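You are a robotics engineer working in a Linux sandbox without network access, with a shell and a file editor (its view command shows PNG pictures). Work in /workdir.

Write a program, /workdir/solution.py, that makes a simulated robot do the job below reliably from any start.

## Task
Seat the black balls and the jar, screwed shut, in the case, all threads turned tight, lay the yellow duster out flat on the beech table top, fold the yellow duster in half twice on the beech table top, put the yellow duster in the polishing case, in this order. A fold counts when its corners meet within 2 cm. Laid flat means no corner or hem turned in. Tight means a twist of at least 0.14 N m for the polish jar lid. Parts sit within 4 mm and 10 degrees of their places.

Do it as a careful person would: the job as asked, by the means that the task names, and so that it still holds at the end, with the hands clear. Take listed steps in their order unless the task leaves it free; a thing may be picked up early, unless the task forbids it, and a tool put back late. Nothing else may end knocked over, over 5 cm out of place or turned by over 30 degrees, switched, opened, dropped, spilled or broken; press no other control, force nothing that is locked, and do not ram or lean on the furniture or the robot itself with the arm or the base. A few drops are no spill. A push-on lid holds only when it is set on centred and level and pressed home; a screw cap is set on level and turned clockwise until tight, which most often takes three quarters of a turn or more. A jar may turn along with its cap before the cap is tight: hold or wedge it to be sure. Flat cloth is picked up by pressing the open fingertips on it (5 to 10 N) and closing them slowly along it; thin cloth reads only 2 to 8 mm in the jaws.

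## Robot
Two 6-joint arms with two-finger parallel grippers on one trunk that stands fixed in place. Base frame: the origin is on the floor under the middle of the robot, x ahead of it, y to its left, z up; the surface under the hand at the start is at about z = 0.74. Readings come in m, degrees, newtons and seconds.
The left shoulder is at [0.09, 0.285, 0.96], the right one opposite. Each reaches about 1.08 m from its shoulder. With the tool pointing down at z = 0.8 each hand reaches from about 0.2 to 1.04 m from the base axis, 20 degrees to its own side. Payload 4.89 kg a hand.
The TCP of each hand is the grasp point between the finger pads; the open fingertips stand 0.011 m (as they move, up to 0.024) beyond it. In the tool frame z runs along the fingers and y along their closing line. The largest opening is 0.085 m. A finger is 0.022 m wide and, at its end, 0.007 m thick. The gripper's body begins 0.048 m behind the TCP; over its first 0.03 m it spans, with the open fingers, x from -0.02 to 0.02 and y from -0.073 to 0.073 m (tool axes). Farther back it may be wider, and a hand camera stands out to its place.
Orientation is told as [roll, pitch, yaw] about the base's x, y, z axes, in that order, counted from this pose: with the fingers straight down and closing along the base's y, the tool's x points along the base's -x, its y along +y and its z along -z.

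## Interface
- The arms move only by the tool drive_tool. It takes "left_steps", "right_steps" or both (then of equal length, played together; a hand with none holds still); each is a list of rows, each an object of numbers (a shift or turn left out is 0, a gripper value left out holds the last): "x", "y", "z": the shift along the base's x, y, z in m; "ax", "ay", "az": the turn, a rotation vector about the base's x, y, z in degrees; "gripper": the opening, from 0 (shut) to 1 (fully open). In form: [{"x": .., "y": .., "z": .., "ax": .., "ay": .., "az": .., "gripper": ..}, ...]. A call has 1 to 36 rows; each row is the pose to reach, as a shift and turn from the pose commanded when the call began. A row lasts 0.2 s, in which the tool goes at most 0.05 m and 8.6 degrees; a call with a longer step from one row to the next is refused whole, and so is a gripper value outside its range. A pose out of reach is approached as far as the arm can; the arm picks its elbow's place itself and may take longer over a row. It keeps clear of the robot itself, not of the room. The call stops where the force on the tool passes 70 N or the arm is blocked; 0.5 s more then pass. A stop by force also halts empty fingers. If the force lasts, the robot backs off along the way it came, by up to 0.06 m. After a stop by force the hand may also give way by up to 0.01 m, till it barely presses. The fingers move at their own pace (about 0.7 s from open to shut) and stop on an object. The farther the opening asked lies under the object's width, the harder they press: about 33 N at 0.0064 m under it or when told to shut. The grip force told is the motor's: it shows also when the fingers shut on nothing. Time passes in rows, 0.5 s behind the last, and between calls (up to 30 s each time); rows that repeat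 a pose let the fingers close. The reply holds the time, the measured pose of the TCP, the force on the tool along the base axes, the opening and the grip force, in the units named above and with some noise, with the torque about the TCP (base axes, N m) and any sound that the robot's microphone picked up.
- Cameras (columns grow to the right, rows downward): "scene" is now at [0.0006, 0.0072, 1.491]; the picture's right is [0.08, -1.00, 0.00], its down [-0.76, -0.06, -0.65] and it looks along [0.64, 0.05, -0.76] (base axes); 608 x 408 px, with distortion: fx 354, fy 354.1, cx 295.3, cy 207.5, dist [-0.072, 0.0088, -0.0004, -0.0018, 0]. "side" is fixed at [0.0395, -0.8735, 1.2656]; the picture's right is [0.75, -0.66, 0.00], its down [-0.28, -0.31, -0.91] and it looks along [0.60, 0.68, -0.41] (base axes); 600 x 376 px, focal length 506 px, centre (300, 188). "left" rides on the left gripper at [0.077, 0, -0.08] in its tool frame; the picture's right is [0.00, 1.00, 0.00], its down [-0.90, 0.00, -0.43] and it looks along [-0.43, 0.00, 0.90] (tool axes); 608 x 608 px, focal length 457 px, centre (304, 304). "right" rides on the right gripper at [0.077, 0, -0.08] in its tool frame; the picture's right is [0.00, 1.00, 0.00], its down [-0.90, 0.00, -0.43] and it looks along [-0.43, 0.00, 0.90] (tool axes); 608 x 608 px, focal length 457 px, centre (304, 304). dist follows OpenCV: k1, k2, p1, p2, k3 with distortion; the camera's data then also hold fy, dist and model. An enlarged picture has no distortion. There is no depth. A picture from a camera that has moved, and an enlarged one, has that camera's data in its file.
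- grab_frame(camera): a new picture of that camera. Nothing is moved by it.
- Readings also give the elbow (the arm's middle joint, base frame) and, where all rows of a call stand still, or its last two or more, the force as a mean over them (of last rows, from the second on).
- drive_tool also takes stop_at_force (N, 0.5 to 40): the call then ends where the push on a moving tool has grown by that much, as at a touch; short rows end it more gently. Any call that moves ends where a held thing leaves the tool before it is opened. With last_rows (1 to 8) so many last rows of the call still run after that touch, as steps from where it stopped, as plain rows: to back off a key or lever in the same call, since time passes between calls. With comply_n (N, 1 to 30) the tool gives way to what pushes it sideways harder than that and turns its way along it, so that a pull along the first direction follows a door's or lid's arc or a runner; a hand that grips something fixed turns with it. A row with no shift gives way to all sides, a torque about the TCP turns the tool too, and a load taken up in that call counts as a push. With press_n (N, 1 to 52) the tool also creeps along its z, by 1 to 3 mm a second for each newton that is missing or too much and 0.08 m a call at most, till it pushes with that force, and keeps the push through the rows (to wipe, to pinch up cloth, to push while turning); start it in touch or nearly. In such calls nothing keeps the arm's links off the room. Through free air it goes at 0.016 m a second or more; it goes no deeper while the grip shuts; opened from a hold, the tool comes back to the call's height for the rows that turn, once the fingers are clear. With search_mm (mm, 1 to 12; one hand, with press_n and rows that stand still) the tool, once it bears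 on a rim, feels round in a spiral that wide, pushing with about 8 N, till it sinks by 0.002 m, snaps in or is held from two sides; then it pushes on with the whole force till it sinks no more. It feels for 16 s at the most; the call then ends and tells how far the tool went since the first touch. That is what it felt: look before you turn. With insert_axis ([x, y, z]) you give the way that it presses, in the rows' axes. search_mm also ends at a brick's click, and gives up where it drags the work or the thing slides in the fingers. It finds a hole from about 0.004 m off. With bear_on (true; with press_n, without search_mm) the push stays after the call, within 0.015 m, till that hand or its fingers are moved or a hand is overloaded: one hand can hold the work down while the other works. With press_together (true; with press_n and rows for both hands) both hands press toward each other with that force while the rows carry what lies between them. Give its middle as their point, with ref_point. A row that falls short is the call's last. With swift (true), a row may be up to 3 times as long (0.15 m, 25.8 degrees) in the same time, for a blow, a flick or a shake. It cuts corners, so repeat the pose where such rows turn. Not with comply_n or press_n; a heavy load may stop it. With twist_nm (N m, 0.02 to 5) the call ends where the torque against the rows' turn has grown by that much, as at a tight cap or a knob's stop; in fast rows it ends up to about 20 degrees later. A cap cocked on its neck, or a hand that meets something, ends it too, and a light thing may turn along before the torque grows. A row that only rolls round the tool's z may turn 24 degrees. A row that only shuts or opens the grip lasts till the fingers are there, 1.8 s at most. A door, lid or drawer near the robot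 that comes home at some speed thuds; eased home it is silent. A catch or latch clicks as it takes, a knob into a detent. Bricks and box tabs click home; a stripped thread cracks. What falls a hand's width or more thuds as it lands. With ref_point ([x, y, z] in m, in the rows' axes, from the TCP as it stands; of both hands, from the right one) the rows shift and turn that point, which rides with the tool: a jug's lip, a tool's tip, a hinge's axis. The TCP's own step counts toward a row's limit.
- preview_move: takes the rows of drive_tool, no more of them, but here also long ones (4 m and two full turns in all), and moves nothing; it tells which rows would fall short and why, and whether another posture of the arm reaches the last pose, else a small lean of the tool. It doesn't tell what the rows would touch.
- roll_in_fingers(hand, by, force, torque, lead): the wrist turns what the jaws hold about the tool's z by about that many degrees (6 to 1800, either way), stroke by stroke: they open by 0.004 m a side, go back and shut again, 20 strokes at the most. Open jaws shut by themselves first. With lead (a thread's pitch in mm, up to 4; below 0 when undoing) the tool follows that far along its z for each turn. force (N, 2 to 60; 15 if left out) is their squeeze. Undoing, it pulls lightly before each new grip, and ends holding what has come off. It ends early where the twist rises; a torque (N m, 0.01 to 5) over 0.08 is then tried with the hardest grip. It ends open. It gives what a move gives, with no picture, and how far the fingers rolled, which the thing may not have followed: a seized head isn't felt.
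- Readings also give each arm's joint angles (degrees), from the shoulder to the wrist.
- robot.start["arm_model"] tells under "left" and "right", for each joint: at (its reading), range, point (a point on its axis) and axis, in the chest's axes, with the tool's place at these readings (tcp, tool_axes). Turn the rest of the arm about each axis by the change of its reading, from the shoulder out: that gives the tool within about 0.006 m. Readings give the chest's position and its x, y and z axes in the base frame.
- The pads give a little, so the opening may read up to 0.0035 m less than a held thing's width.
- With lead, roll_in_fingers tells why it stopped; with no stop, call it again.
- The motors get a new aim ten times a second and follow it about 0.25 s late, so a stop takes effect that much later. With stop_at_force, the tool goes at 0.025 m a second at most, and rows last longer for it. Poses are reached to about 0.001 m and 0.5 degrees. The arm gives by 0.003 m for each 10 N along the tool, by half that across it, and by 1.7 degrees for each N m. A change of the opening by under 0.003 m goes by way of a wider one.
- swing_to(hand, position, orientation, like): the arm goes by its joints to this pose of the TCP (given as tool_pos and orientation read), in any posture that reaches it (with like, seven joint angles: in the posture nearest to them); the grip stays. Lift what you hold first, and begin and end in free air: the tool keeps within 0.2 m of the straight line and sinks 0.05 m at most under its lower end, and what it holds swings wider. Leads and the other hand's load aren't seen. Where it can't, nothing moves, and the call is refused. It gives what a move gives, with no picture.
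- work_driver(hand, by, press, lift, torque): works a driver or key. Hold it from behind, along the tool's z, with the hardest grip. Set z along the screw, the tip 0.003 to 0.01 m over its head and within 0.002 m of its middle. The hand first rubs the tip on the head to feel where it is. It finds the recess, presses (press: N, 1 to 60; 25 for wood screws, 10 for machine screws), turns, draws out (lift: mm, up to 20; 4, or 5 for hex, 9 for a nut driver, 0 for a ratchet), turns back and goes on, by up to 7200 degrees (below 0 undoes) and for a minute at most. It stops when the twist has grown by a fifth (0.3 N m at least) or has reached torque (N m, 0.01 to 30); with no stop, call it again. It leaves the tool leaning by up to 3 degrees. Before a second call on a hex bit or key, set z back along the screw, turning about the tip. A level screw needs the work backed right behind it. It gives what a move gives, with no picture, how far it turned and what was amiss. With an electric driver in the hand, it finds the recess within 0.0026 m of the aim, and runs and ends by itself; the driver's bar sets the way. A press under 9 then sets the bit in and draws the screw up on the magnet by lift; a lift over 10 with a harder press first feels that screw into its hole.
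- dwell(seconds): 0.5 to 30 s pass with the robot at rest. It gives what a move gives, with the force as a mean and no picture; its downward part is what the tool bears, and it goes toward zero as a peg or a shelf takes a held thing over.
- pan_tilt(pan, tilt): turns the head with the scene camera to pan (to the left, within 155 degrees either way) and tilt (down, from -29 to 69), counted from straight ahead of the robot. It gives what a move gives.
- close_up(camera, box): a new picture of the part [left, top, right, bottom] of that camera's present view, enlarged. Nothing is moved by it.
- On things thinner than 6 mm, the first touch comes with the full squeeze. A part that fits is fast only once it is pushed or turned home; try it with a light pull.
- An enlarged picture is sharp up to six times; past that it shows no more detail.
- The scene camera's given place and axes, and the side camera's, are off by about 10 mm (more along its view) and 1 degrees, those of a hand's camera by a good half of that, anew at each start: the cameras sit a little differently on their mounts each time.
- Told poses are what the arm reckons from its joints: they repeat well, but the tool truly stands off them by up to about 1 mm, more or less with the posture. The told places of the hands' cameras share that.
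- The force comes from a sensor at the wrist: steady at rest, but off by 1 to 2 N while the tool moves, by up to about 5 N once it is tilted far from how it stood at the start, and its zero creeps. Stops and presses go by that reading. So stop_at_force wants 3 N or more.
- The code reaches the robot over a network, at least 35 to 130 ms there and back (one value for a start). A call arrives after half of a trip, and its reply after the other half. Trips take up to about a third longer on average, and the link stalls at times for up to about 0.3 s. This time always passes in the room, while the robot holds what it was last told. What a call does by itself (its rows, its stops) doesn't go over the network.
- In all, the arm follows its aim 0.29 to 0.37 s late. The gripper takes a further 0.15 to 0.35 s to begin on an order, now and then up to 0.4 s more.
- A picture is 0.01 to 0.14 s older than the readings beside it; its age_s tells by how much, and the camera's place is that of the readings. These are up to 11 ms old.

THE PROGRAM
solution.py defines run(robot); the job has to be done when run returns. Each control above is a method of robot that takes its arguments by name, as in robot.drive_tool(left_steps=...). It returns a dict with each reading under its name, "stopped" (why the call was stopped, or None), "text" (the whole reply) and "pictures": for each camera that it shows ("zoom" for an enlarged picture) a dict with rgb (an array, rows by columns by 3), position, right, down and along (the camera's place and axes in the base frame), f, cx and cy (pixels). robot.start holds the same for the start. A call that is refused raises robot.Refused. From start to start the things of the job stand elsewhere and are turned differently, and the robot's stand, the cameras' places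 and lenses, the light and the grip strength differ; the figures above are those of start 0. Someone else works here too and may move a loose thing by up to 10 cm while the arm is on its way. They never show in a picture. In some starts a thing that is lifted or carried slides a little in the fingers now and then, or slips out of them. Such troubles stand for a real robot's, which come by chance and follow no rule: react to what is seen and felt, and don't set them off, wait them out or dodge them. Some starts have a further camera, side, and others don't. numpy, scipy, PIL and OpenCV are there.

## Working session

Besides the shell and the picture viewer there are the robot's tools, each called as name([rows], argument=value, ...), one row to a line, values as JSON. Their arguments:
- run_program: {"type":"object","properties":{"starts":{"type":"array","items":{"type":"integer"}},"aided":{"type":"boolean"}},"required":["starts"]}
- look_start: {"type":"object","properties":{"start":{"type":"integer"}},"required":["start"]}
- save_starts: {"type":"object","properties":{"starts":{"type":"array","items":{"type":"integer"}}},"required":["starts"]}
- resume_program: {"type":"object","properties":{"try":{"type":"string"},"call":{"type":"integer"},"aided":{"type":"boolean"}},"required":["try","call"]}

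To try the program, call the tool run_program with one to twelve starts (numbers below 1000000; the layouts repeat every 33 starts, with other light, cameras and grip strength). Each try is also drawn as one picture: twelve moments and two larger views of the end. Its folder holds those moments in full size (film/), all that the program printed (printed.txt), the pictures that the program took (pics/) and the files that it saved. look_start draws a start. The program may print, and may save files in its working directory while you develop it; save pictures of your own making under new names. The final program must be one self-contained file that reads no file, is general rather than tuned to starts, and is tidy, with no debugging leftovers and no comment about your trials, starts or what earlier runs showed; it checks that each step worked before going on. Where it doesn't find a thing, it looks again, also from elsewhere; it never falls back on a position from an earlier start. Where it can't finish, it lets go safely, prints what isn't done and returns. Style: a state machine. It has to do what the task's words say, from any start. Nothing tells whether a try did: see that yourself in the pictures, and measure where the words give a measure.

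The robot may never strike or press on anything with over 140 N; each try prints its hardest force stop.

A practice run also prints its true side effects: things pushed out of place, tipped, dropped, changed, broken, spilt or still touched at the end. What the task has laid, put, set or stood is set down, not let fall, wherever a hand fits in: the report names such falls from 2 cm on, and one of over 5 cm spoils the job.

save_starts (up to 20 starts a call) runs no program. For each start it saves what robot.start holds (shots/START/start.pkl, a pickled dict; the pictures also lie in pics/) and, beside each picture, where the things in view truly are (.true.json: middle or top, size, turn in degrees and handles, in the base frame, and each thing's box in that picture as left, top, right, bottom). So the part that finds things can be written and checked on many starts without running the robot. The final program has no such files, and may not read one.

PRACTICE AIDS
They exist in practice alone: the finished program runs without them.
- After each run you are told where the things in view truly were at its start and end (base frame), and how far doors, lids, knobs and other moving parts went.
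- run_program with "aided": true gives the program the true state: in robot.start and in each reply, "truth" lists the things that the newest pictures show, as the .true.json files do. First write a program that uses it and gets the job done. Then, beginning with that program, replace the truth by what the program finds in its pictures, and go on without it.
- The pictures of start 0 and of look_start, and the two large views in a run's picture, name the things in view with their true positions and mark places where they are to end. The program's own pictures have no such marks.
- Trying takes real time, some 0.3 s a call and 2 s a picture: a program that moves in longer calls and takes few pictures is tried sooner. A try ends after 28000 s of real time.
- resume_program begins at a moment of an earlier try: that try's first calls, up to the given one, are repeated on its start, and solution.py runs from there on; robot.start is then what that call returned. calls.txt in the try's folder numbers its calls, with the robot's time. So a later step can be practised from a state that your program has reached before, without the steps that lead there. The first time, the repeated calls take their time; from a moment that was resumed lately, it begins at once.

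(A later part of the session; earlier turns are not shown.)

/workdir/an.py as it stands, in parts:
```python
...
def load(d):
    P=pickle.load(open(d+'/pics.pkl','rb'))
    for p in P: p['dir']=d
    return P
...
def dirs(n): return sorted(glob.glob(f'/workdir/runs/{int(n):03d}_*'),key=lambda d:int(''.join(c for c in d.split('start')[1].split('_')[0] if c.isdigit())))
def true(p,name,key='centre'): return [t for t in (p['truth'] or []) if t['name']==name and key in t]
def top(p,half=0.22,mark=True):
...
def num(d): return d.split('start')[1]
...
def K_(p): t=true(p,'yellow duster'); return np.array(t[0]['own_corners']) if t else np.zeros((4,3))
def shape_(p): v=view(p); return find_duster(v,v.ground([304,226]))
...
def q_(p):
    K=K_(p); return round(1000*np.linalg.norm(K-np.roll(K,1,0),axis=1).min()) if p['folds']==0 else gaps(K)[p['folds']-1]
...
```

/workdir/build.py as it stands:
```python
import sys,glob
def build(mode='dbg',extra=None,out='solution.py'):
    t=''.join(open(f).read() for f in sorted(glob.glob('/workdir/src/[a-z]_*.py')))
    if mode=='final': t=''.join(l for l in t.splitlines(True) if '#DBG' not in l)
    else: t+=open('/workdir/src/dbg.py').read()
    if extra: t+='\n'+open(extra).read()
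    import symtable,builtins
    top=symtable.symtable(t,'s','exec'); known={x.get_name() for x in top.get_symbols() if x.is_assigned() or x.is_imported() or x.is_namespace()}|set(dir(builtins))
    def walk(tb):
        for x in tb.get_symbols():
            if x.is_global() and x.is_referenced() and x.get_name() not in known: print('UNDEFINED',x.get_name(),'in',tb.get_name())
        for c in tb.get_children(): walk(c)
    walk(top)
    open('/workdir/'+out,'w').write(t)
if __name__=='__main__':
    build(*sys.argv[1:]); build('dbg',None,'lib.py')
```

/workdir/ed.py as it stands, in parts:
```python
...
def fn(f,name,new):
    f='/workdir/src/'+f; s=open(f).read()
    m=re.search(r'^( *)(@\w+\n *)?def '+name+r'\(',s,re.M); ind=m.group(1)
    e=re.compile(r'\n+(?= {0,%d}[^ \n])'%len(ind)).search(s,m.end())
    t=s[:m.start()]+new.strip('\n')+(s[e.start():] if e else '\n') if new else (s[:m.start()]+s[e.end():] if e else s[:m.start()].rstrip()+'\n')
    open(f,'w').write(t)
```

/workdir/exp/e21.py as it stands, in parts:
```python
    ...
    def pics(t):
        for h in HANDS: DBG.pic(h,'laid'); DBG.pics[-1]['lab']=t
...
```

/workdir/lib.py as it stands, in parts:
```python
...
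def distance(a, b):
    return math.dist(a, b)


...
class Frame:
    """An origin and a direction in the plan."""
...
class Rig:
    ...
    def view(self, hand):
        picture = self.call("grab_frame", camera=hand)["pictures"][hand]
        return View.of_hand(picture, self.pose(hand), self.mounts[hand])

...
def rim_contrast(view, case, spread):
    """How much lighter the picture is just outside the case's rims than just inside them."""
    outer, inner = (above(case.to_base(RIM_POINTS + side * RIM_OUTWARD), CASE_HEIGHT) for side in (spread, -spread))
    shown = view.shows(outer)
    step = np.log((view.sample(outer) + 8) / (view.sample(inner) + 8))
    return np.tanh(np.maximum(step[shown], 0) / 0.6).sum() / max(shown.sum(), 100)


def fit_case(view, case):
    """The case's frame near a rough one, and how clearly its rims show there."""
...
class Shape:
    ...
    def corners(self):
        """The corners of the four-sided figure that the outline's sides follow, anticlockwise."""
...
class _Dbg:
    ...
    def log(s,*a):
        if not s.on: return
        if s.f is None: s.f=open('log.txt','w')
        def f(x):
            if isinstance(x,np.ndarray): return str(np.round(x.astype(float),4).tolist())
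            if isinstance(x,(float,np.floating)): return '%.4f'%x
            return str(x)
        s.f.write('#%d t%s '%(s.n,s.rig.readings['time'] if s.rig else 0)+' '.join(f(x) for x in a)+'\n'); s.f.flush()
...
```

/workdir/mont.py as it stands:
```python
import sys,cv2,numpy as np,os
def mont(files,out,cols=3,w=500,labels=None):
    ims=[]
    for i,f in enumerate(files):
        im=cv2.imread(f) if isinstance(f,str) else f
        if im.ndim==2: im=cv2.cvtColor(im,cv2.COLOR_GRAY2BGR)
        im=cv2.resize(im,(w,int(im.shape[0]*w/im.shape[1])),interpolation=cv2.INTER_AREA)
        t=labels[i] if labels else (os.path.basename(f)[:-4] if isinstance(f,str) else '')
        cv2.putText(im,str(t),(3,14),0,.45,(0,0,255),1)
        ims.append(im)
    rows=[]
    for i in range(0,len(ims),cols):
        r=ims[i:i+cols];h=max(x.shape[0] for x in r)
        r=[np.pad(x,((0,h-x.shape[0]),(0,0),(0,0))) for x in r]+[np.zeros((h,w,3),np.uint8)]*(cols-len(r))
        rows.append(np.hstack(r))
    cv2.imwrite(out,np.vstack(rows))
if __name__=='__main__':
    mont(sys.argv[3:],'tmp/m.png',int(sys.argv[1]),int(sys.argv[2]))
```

View /workdir/tmp/m.png

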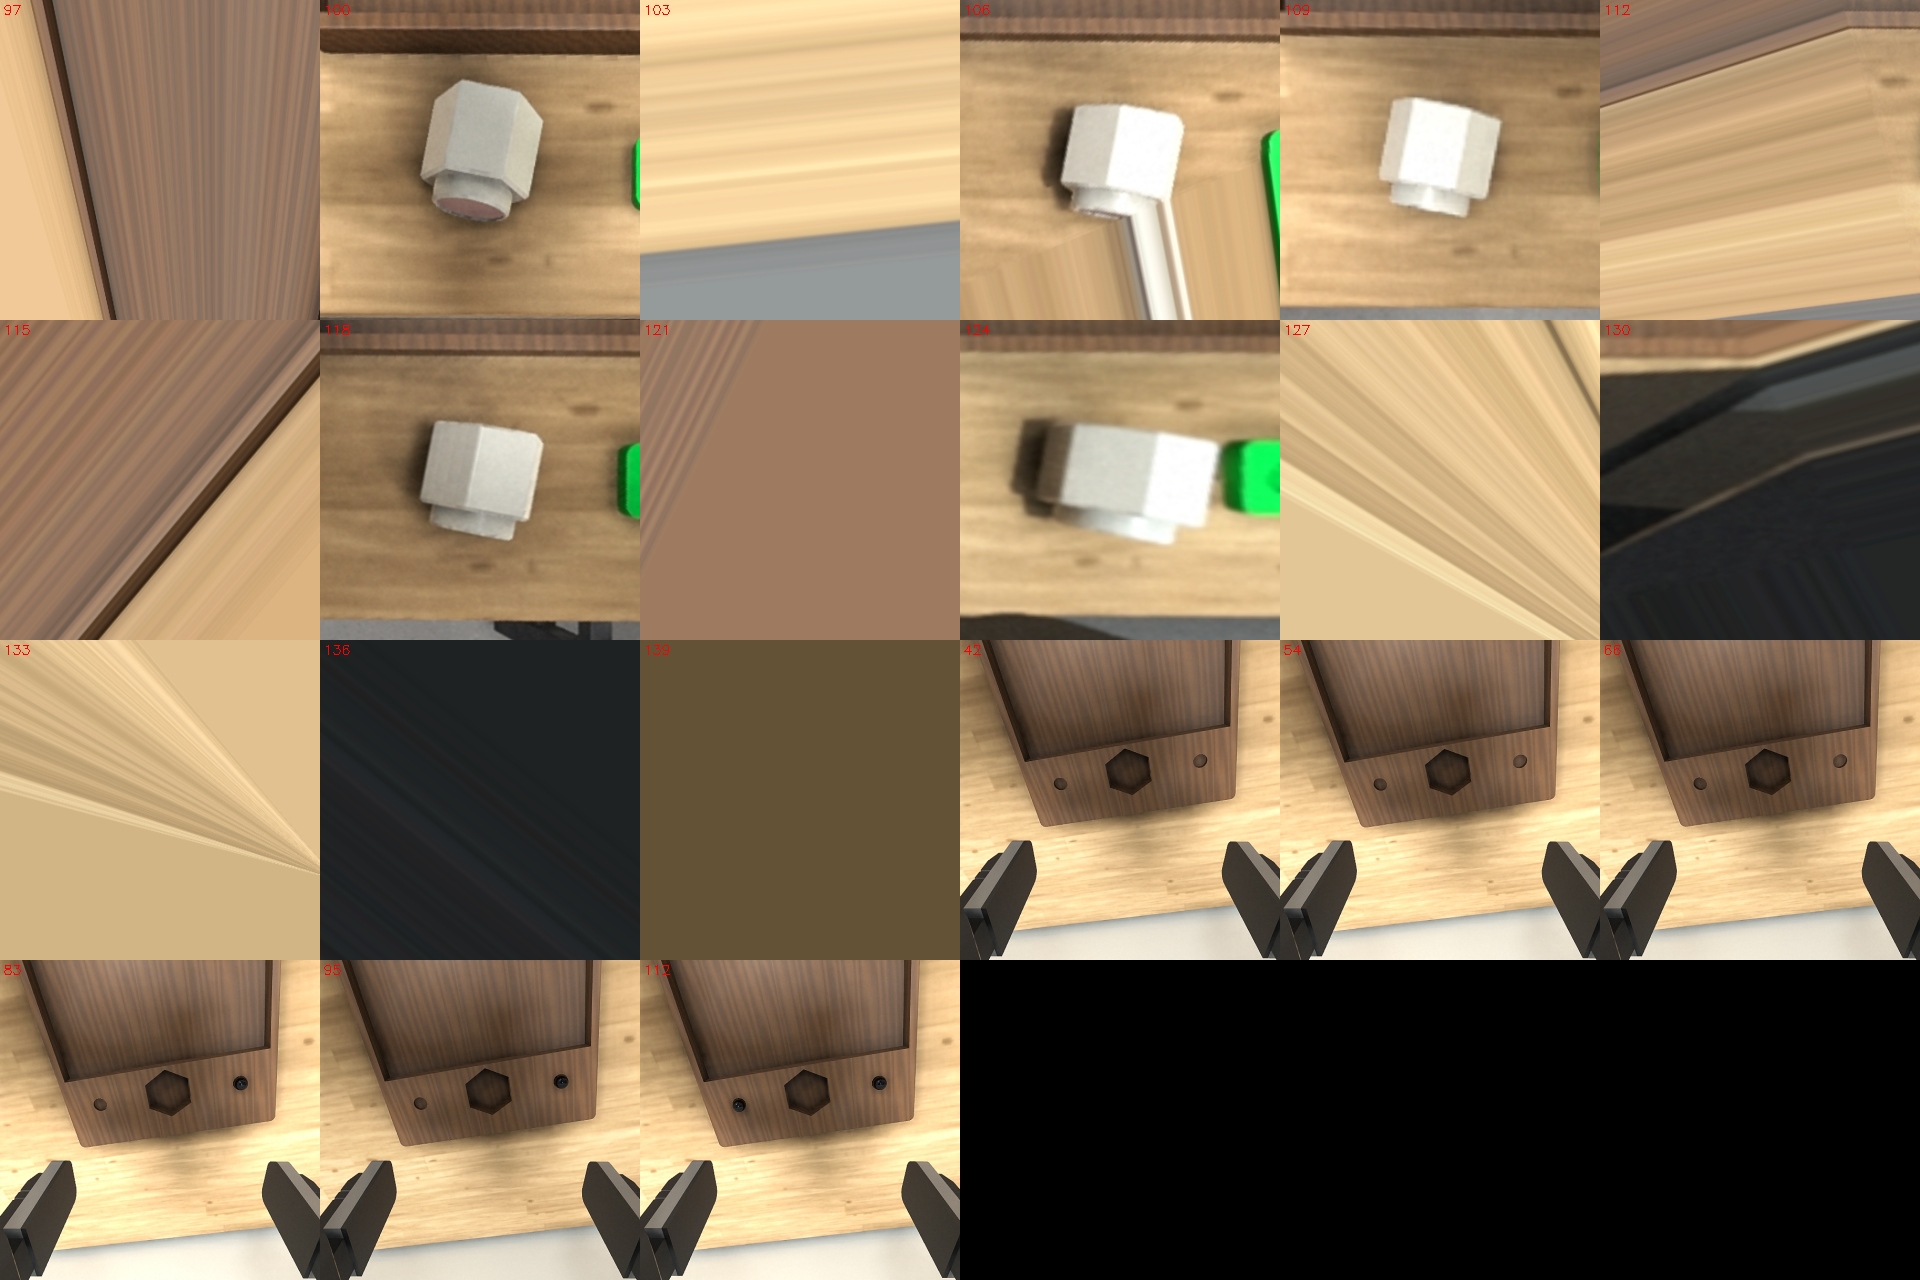

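```bash
cd /workdir && cat > tmp/a.py <<'E'
from an import *
ims=[];lab=[]
for n,s,g in ((48,185,17),(48,189,17),(48,171,26),(44,133,19),(44,137,41),(43,105,18),(48,193,25),(48,193,7),(44,139,19)):
    d=f'/workdir/runs/0{n}_start{s}'
    P=[p for p in load(d) if p['tag']=='duster']
    for p,q in zip(P,P[1:]):
        if p.get('op')=='fold1' and q_(q)==g:
            ims+=[top(p,.17),top(q,.17)]; lab+=[f'{s} {p["n"]}',f'{g} {q["n"]}']
mont(ims,'tmp/m.png',4,480,lab)
E
python3 - < tmp/a.py
```

```text
(no output)
```

View /workdir/tmp/m.png

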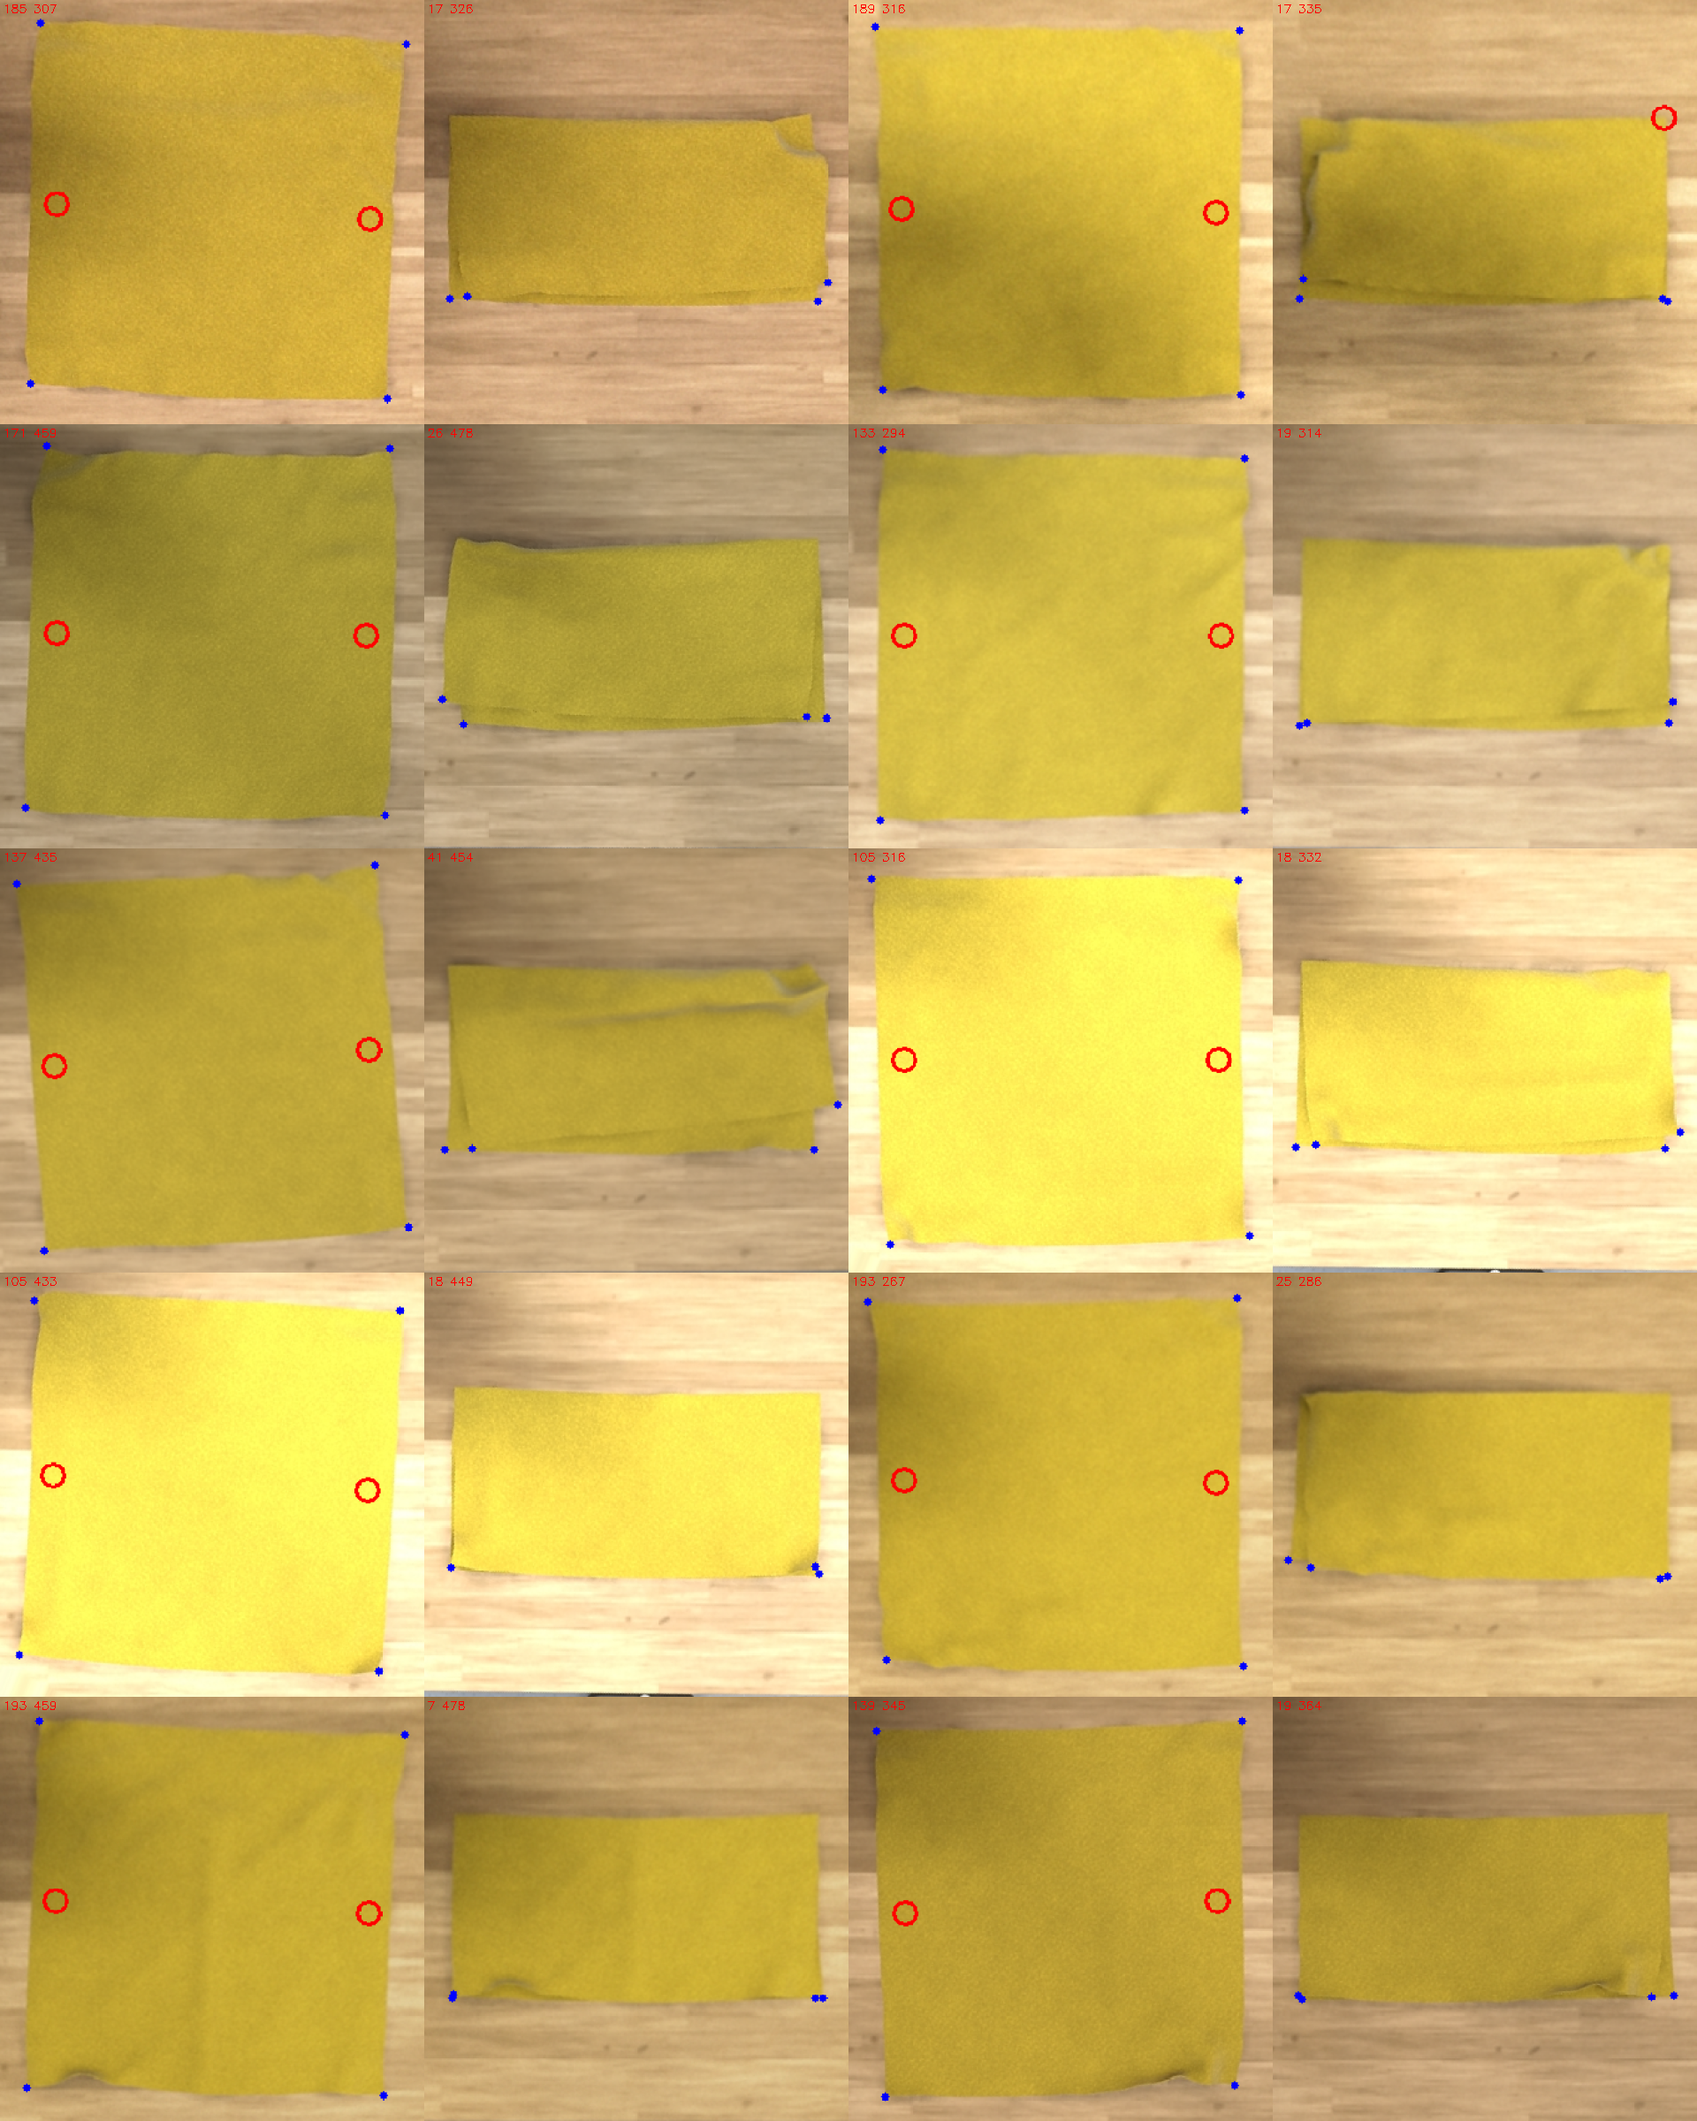

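```bash
cd /workdir && cat ed.py; cat > tmp/e.py <<'E'
from ed import *
fn('d_parts.py','fit_case','''def fit_case(view, case):
    """The case's frame near a rough one, and how clearly its rims show there."""
    def moved(change):
        return Frame(case.origin + change[:2] / 1000, case.angle + change[2] / 2)

    change, grid = np.zeros(3), np.array(list(itertools.product(range(-4, 5), range(-4, 5), (-1.6, 0, 1.6))))
    for step, spread in ((3, 0.002), (1, 0.0007)):
        change = max(change + step * grid, key=lambda trial: rim_contrast(view, moved(trial), spread + 0.0005))
        simplex = change + np.vstack([np.zeros(3), np.eye(3)]) * spread * 600
        change = minimize(lambda trial: -rim_contrast(view, moved(trial), spread), change, method="Nelder-Mead",
                          options={"initial_simplex": simplex, "xatol": 0.05, "fatol": 0.001}).x
    return moved(change), rim_contrast(view, moved(change), 0.0012)
''')
E
python3 - < tmp/e.py; python3 -c "
import build; build.build('dbg',None,'lib.py')"; cat > tmp/a.py <<'E'
from an import *
import re,time
for d in dirs(48)+dirs(44):
    if not os.path.exists(d+'/pics.pkl'): continue
    L={int(m[0]):m for m in re.findall(r'#(\d+) \S+ case (\[.*?\]) (\S+) (\S+)',open(d+'/log.txt').read())}
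    out=[]
    for p in load(d):
        if p['tag']=='case' and p['n'] in L:
            m=L[p['n']]; c=Frame(json.loads(m[1]),float(m[2])); t0=time.time(); f,cl=fit_case(view(p),c); dt=time.time()-t0
            t=true(p,'polishing case')
            if t and (abs(cl-float(m[3]))>.02 or distance(f.origin,t[0]['centre'][:2])>.002): out.append('%s>%.2f %.1f>%.1f'%(m[3][:4],cl,1000*distance(c.origin,t[0]['centre'][:2]),1000*distance(f.origin,t[0]['centre'][:2])))
    print(num(d),'%.2f'%dt,out)
E
python3 - < tmp/a.py;  cat > tmp/a.py <<'E'
from an import *
R=[]
for n in (43,44,48):
  for d in dirs(n):
    if not os.path.exists(d+'/pics.pkl'): continue
    P=[p for p in load(d) if p['tag']=='duster']
    for p,q in zip(P,P[1:]):
        if p.get('op')=='fold1' and q_(q)<100:
            s=shape_(p); C=s.corners(); T=s.outline[((C-s.centre)@s.outline.T).argmax(1)]; K=K_(p); K=K[cdist(C,K[:,:2]).argmin(1)]
            sd=lambda X:np.round(1000*np.linalg.norm(X-np.roll(X,1,0),axis=1)).astype(int).tolist(); dg=lambda X:round(1000*(distance(X[0],X[2])-distance(X[1],X[3])))
            R.append((q_(q),num(d),'fit',sd(C),dg(C),'tips',sd(T),dg(T),'true',sd(K[:,:2]),dg(K[:,:2]),'z',round(1000*(K[:,2].max()-.741))))
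for r in sorted(R): print(*r)
E
python3 - < tmp/a.py
```

```text
import re
def sub(f,a,b):
    f='/workdir/src/'+f; s=open(f).read(); assert a in s,(f,a); open(f,'w').write(s.replace(a,b))
def fn(f,name,new):
    f='/workdir/src/'+f; s=open(f).read()
    m=re.search(r'^( *)(@\w+\n *)?def '+name+r'\(',s,re.M); ind=m.group(1)
    e=re.compile(r'\n+(?= {0,%d}[^ \n])'%len(ind)).search(s,m.end())
    t=s[:m.start()]+new.strip('\n')+(s[e.start():] if e else '\n') if new else (s[:m.start()]+s[e.end():] if e else s[:m.start()].rstrip()+'\n')
    open(f,'w').write(t)
165 0.13 []
167 0.13 ['0.30>0.60 2.0>0.4']
169 0.14 ['0.30>0.61 3.4>0.8', '0.31>0.61 2.2>0.7']
171 0.13 ['0.29>0.58 3.7>0.6']
173 0.13 []
175 0.13 []
178 0.13 ['0.28>0.57 3.6>1.0', '0.29>0.57 3.7>1.1', '0.26>0.57 2.4>1.0', '0.28>0.58 4.0>1.1', '0.28>0.57 3.6>1.0', '0.28>0.58 3.2>1.2', '0.28>0.57 3.9>1.0', '0.25>0.57 2.5>1.0', '0.27>0.57 2.3>0.7', '0.28>0.57 3.4>0.9', '0.29>0.58 3.1>1.1']
182 0.12 []
185 0.13 []
189 0.13 []
193 0.12 []
196 0.13 ['0.54>0.71 1.2>1.0', '0.71>0.55 0.6>1.0', '0.70>0.54 0.7>1.0', '0.67>0.54 0.9>1.2']
133 0.13 []
135 0.13 []
137 0.12 []
139 0.13 ['0.31>0.61 2.2>0.5']
142 0.14 []
144 0.13 []
147 0.13 []
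150 0.12 []
152 0.12 ['0.64>0.65 2.6>2.5', '0.64>0.65 2.4>2.3', '0.64>0.65 2.4>2.3', '0.64>0.65 2.3>2.4', '0.63>0.63 2.3>2.3', '0.63>0.64 2.4>2.4', '0.63>0.64 2.9>2.9', '0.64>0.64 3.4>3.4', '0.64>0.64 3.2>3.1', '0.64>0.64 2.4>2.4', '0.64>0.64 2.2>2.2', '0.65>0.65 2.4>2.4', '0.65>0.65 2.4>2.4', '0.65>0.66 2.4>2.3', '0.65>0.66 2.2>2.2', '0.65>0.66 2.4>2.3', '0.65>0.65 2.4>2.4', '0.65>0.66 2.4>2.3', '0.65>0.66 2.2>2.2', '0.65>0.66 2.2>2.3', '0.65>0.65 2.2>2.2', '0.65>0.66 2.0>2.0', '0.65>0.66 2.4>2.4', '0.65>0.66 2.1>2.2']
156 0.13 ['0.27>0.59 1.9>0.6', '0.27>0.59 1.7>0.3', '0.29>0.58 3.3>0.4', '0.29>0.59 3.7>0.8']
161 0.12 ['0.50>0.55 0.5>0.3', '0.55>0.52 0.8>1.2', '0.53>0.56 0.6>0.5']
163 0.13 ['0.36>0.70 3.2>0.7']
2 156 fit [290, 294, 296, 286] -6 tips [287, 292, 292, 281] -3 true [288, 296, 293, 283] -1 z 4
3 178 fit [286, 287, 291, 290] -1 tips [283, 284, 290, 282] -8 true [287, 288, 293, 284] -7 z 0
4 119 fit [290, 286, 293, 299] 1 tips [289, 273, 289, 287] 8 true [293, 275, 292, 289] 7 z 3
4 173 fit [289, 295, 287, 294] 3 tips [293, 292, 286, 290] 1 true [297, 294, 290, 294] 1 z 3
5 144 fit [292, 297, 291, 293] -7 tips [292, 291, 287, 289] -5 true [295, 295, 289, 291] -6 z 1
5 169 fit [290, 290, 291, 291] -1 tips [281, 285, 285, 285] 0 true [283, 289, 289, 286] 0 z 3
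6 100 fit [292, 298, 289, 294] -7 tips [292, 291, 283, 286] 0 true [297, 292, 285, 287] 1 z 1
6 127 fit [290, 298, 294, 285] 9 tips [292, 292, 291, 274] 2 true [293, 295, 295, 277] 1 z 2
6 142 fit [289, 291, 287, 292] -21 tips [289, 287, 282, 289] -9 true [290, 286, 283, 292] -10 z 5
6 147 fit [287, 295, 288, 295] -4 tips [286, 290, 286, 290] -5 true [290, 293, 289, 293] -4 z 2
6 167 fit [288, 292, 290, 295] 6 tips [286, 288, 290, 287] -2 true [289, 292, 292, 290] -2 z 2
6 169 fit [293, 297, 289, 291] 0 tips [287, 287, 285, 280] 5 true [290, 291, 289, 281] 6 z 3
6 175 fit [293, 290, 285, 297] -19 tips [286, 286, 284, 290] -9 true [288, 289, 287, 292] -6 z 4
6 182 fit [294, 295, 287, 295] -3 tips [293, 290, 285, 290] -5 true [296, 295, 288, 294] -5 z 1
7 107 fit [293, 297, 288, 290] -2 tips [292, 289, 288, 291] -11 true [295, 290, 291, 294] -13 z 0
7 193 fit [288, 288, 287, 291] 4 tips [292, 292, 284, 286] -8 true [289, 287, 287, 288] -13 z 16
9 119 fit [289, 298, 296, 288] 8 tips [282, 290, 288, 292] 1 true [285, 291, 290, 293] -3 z 5
9 137 fit [295, 291, 287, 299] 4 tips [294, 280, 290, 293] 8 true [296, 285, 294, 295] 6 z 1
9 152 fit [292, 296, 288, 293] -1 tips [291, 293, 287, 290] -4 true [295, 296, 289, 293] -2 z 4
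9 165 fit [293, 297, 291, 288] -7 tips [285, 292, 288, 289] -16 true [287, 295, 294, 291] -13 z 3
10 116 fit [289, 291, 295, 294] 0 tips [287, 290, 289, 286] -8 true [291, 290, 290, 289] -10 z 1
10 165 fit [288, 288, 290, 292] -5 tips [290, 278, 283, 293] -8 true [293, 279, 285, 296] -5 z 6
10 171 fit [291, 293, 295, 294] -4 tips [290, 293, 286, 292] -10 true [292, 296, 290, 295] -9 z 0
10 196 fit [293, 291, 293, 293] -5 tips [288, 287, 286, 291] -11 true [290, 291, 289, 294] -11 z 4
12 152 fit [290, 295, 287, 295] -8 tips [294, 289, 283, 291] -7 true [297, 291, 285, 294] -8 z 5
12 182 fit [289, 291, 294, 290] 1 tips [290, 290, 286, 283] -5 true [294, 291, 290, 287] -3 z 9
14 124 fit [285, 291, 295, 292] -12 tips [282, 289, 288, 286] -10 true [285, 292, 288, 290] -10 z 7
15 135 fit [290, 286, 291, 295] 11 tips [287, 283, 285, 289] 12 true [289, 284, 286, 291] 11 z 8
16 112 fit [295, 291, 290, 294] 2 tips [288, 289, 290, 290] -7 true [291, 293, 290, 292] -11 z 12
17 185 fit [295, 294, 287, 291] 8 tips [289, 287, 283, 283] 4 true [293, 290, 284, 285] 2 z 6
17 189 fit [292, 291, 286, 296] 6 tips [288, 288, 284, 290] 9 true [293, 292, 287, 293] 11 z 3
18 105 fit [292, 293, 290, 294] 6 tips [290, 290, 285, 285] 11 true [294, 294, 288, 284] 13 z 3
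18 105 fit [293, 295, 289, 295] 0 tips [290, 285, 287, 287] -7 true [293, 281, 280, 286] -7 z 16
19 122 fit [286, 296, 294, 290] 9 tips [279, 288, 288, 291] 8 true [281, 286, 289, 294] 11 z 13
19 133 fit [294, 295, 291, 284] -8 tips [288, 293, 290, 280] -3 true [289, 297, 291, 281] -4 z 6
19 139 fit [294, 297, 287, 285] -9 tips [291, 291, 278, 289] -12 true [294, 291, 279, 292] -9 z 8
20 137 fit [291, 290, 290, 293] -16 tips [286, 287, 280, 287] -17 true [289, 290, 283, 289] -17 z 0
20 167 fit [288, 293, 294, 289] -5 tips [285, 290, 292, 280] -5 true [287, 294, 292, 281] -7 z 10
21 161 fit [291, 293, 286, 291] -8 tips [284, 287, 287, 287] -6 true [287, 291, 286, 288] -13 z 16
22 102 fit [287, 294, 295, 288] -2 tips [288, 289, 288, 279] -13 true [288, 293, 285, 278] -14 z 15
25 193 fit [293, 288, 285, 298] 0 tips [294, 285, 282, 291] 14 true [296, 285, 283, 295] 17 z 16
26 171 fit [290, 290, 292, 291] -8 tips [273, 286, 286, 291] -10 true [275, 290, 288, 294] -9 z 1
41 137 fit [287, 295, 290, 289] 16 tips [285, 292, 288, 288] 11 true [287, 295, 293, 291] 10 z 1
```

```bash
cd /workdir && cat > tmp/g11.py <<'E'
from an import *
for n in map(int,os.environ['N'].split()):
  for d in dirs(n):
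    if not os.path.exists(d+'/pics.pkl'): continue
    P=[p for p in load(d) if p['tag']=='duster']
    for p,q in zip(P,P[1:]):
        if p.get('op')=='tug':
            A,B=K_(p),K_(q); i,j=cdist(p['picks'],A[:,:2]).argmin(1)
            sd=lambda X:np.round(1000*np.linalg.norm(X-np.roll(X,1,0),axis=1)).astype(int).tolist(); dg=lambda X:[round(1000*distance(X[0],X[2])),round(1000*distance(X[1],X[3]))]; z=lambda X:np.round(1000*(X[:,2]-.741)).astype(int).tolist()
            print(num(d),p['n'],'hem ' if (i-j)%2 else 'diag',i,j,'lack',round(1000*p['lack']),'gain',round(1000*(distance(B[i],B[j])-distance(A[i],A[j]))),sd(A),dg(A),z(A),'>',sd(B),dg(B),z(B),q.get('op'),'%.1f'%p['cost'])
E
N=48 python3 - < tmp/g11.py
```

```text
165 326 diag 1 3 lack 5 gain 5 [295, 293, 275, 282] [409, 400] [4, 0, 6, 0] > [296, 293, 279, 285] [410, 405] [4, 0, 6, 0] fold1 0.2
167 413 diag 1 3 lack 6 gain 6 [279, 284, 292, 291] [412, 399] [1, 0, 0, 7] > [281, 287, 294, 292] [412, 405] [1, 0, 0, 10] fold1 0.2
167 555 diag 1 3 lack 5 gain 1 [289, 291, 292, 289] [410, 411] [0, 2, 0, 0] > [290, 292, 292, 289] [410, 412] [0, 2, 0, 0] fold1 0.0
175 506 diag 3 1 lack 10 gain 7 [291, 287, 280, 293] [419, 395] [3, 0, 0, 0] > [291, 293, 285, 294] [420, 402] [3, 0, 0, 0] tug 1.8
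175 516 diag 3 1 lack 6 gain -5 [291, 293, 285, 294] [420, 402] [3, 0, 0, 0] > [275, 293, 289, 293] [416, 397] [2, 0, 0, 0] pair 1.8
178 505 diag 3 1 lack 5 gain 6 [295, 292, 281, 291] [417, 402] [0, 0, 0, 0] > [296, 293, 287, 292] [418, 408] [0, 0, 0, 0] fold1 0.1
182 544 diag 1 3 lack 4 gain 4 [292, 279, 289, 290] [413, 400] [2, 0, 0, 2] > [292, 280, 290, 293] [413, 404] [2, 0, 0, 0] pair 0.1
193 449 diag 2 0 lack 5 gain 4 [286, 291, 287, 285] [410, 402] [2, 15, 1, 0] > [288, 289, 288, 287] [414, 401] [3, 16, 1, 0] fold1 0.0
196 325 diag 1 3 lack 5 gain 3 [294, 289, 291, 287] [418, 403] [0, 0, 5, 0] > [294, 290, 291, 289] [418, 406] [0, 0, 4, 0] fold1 0.2
```

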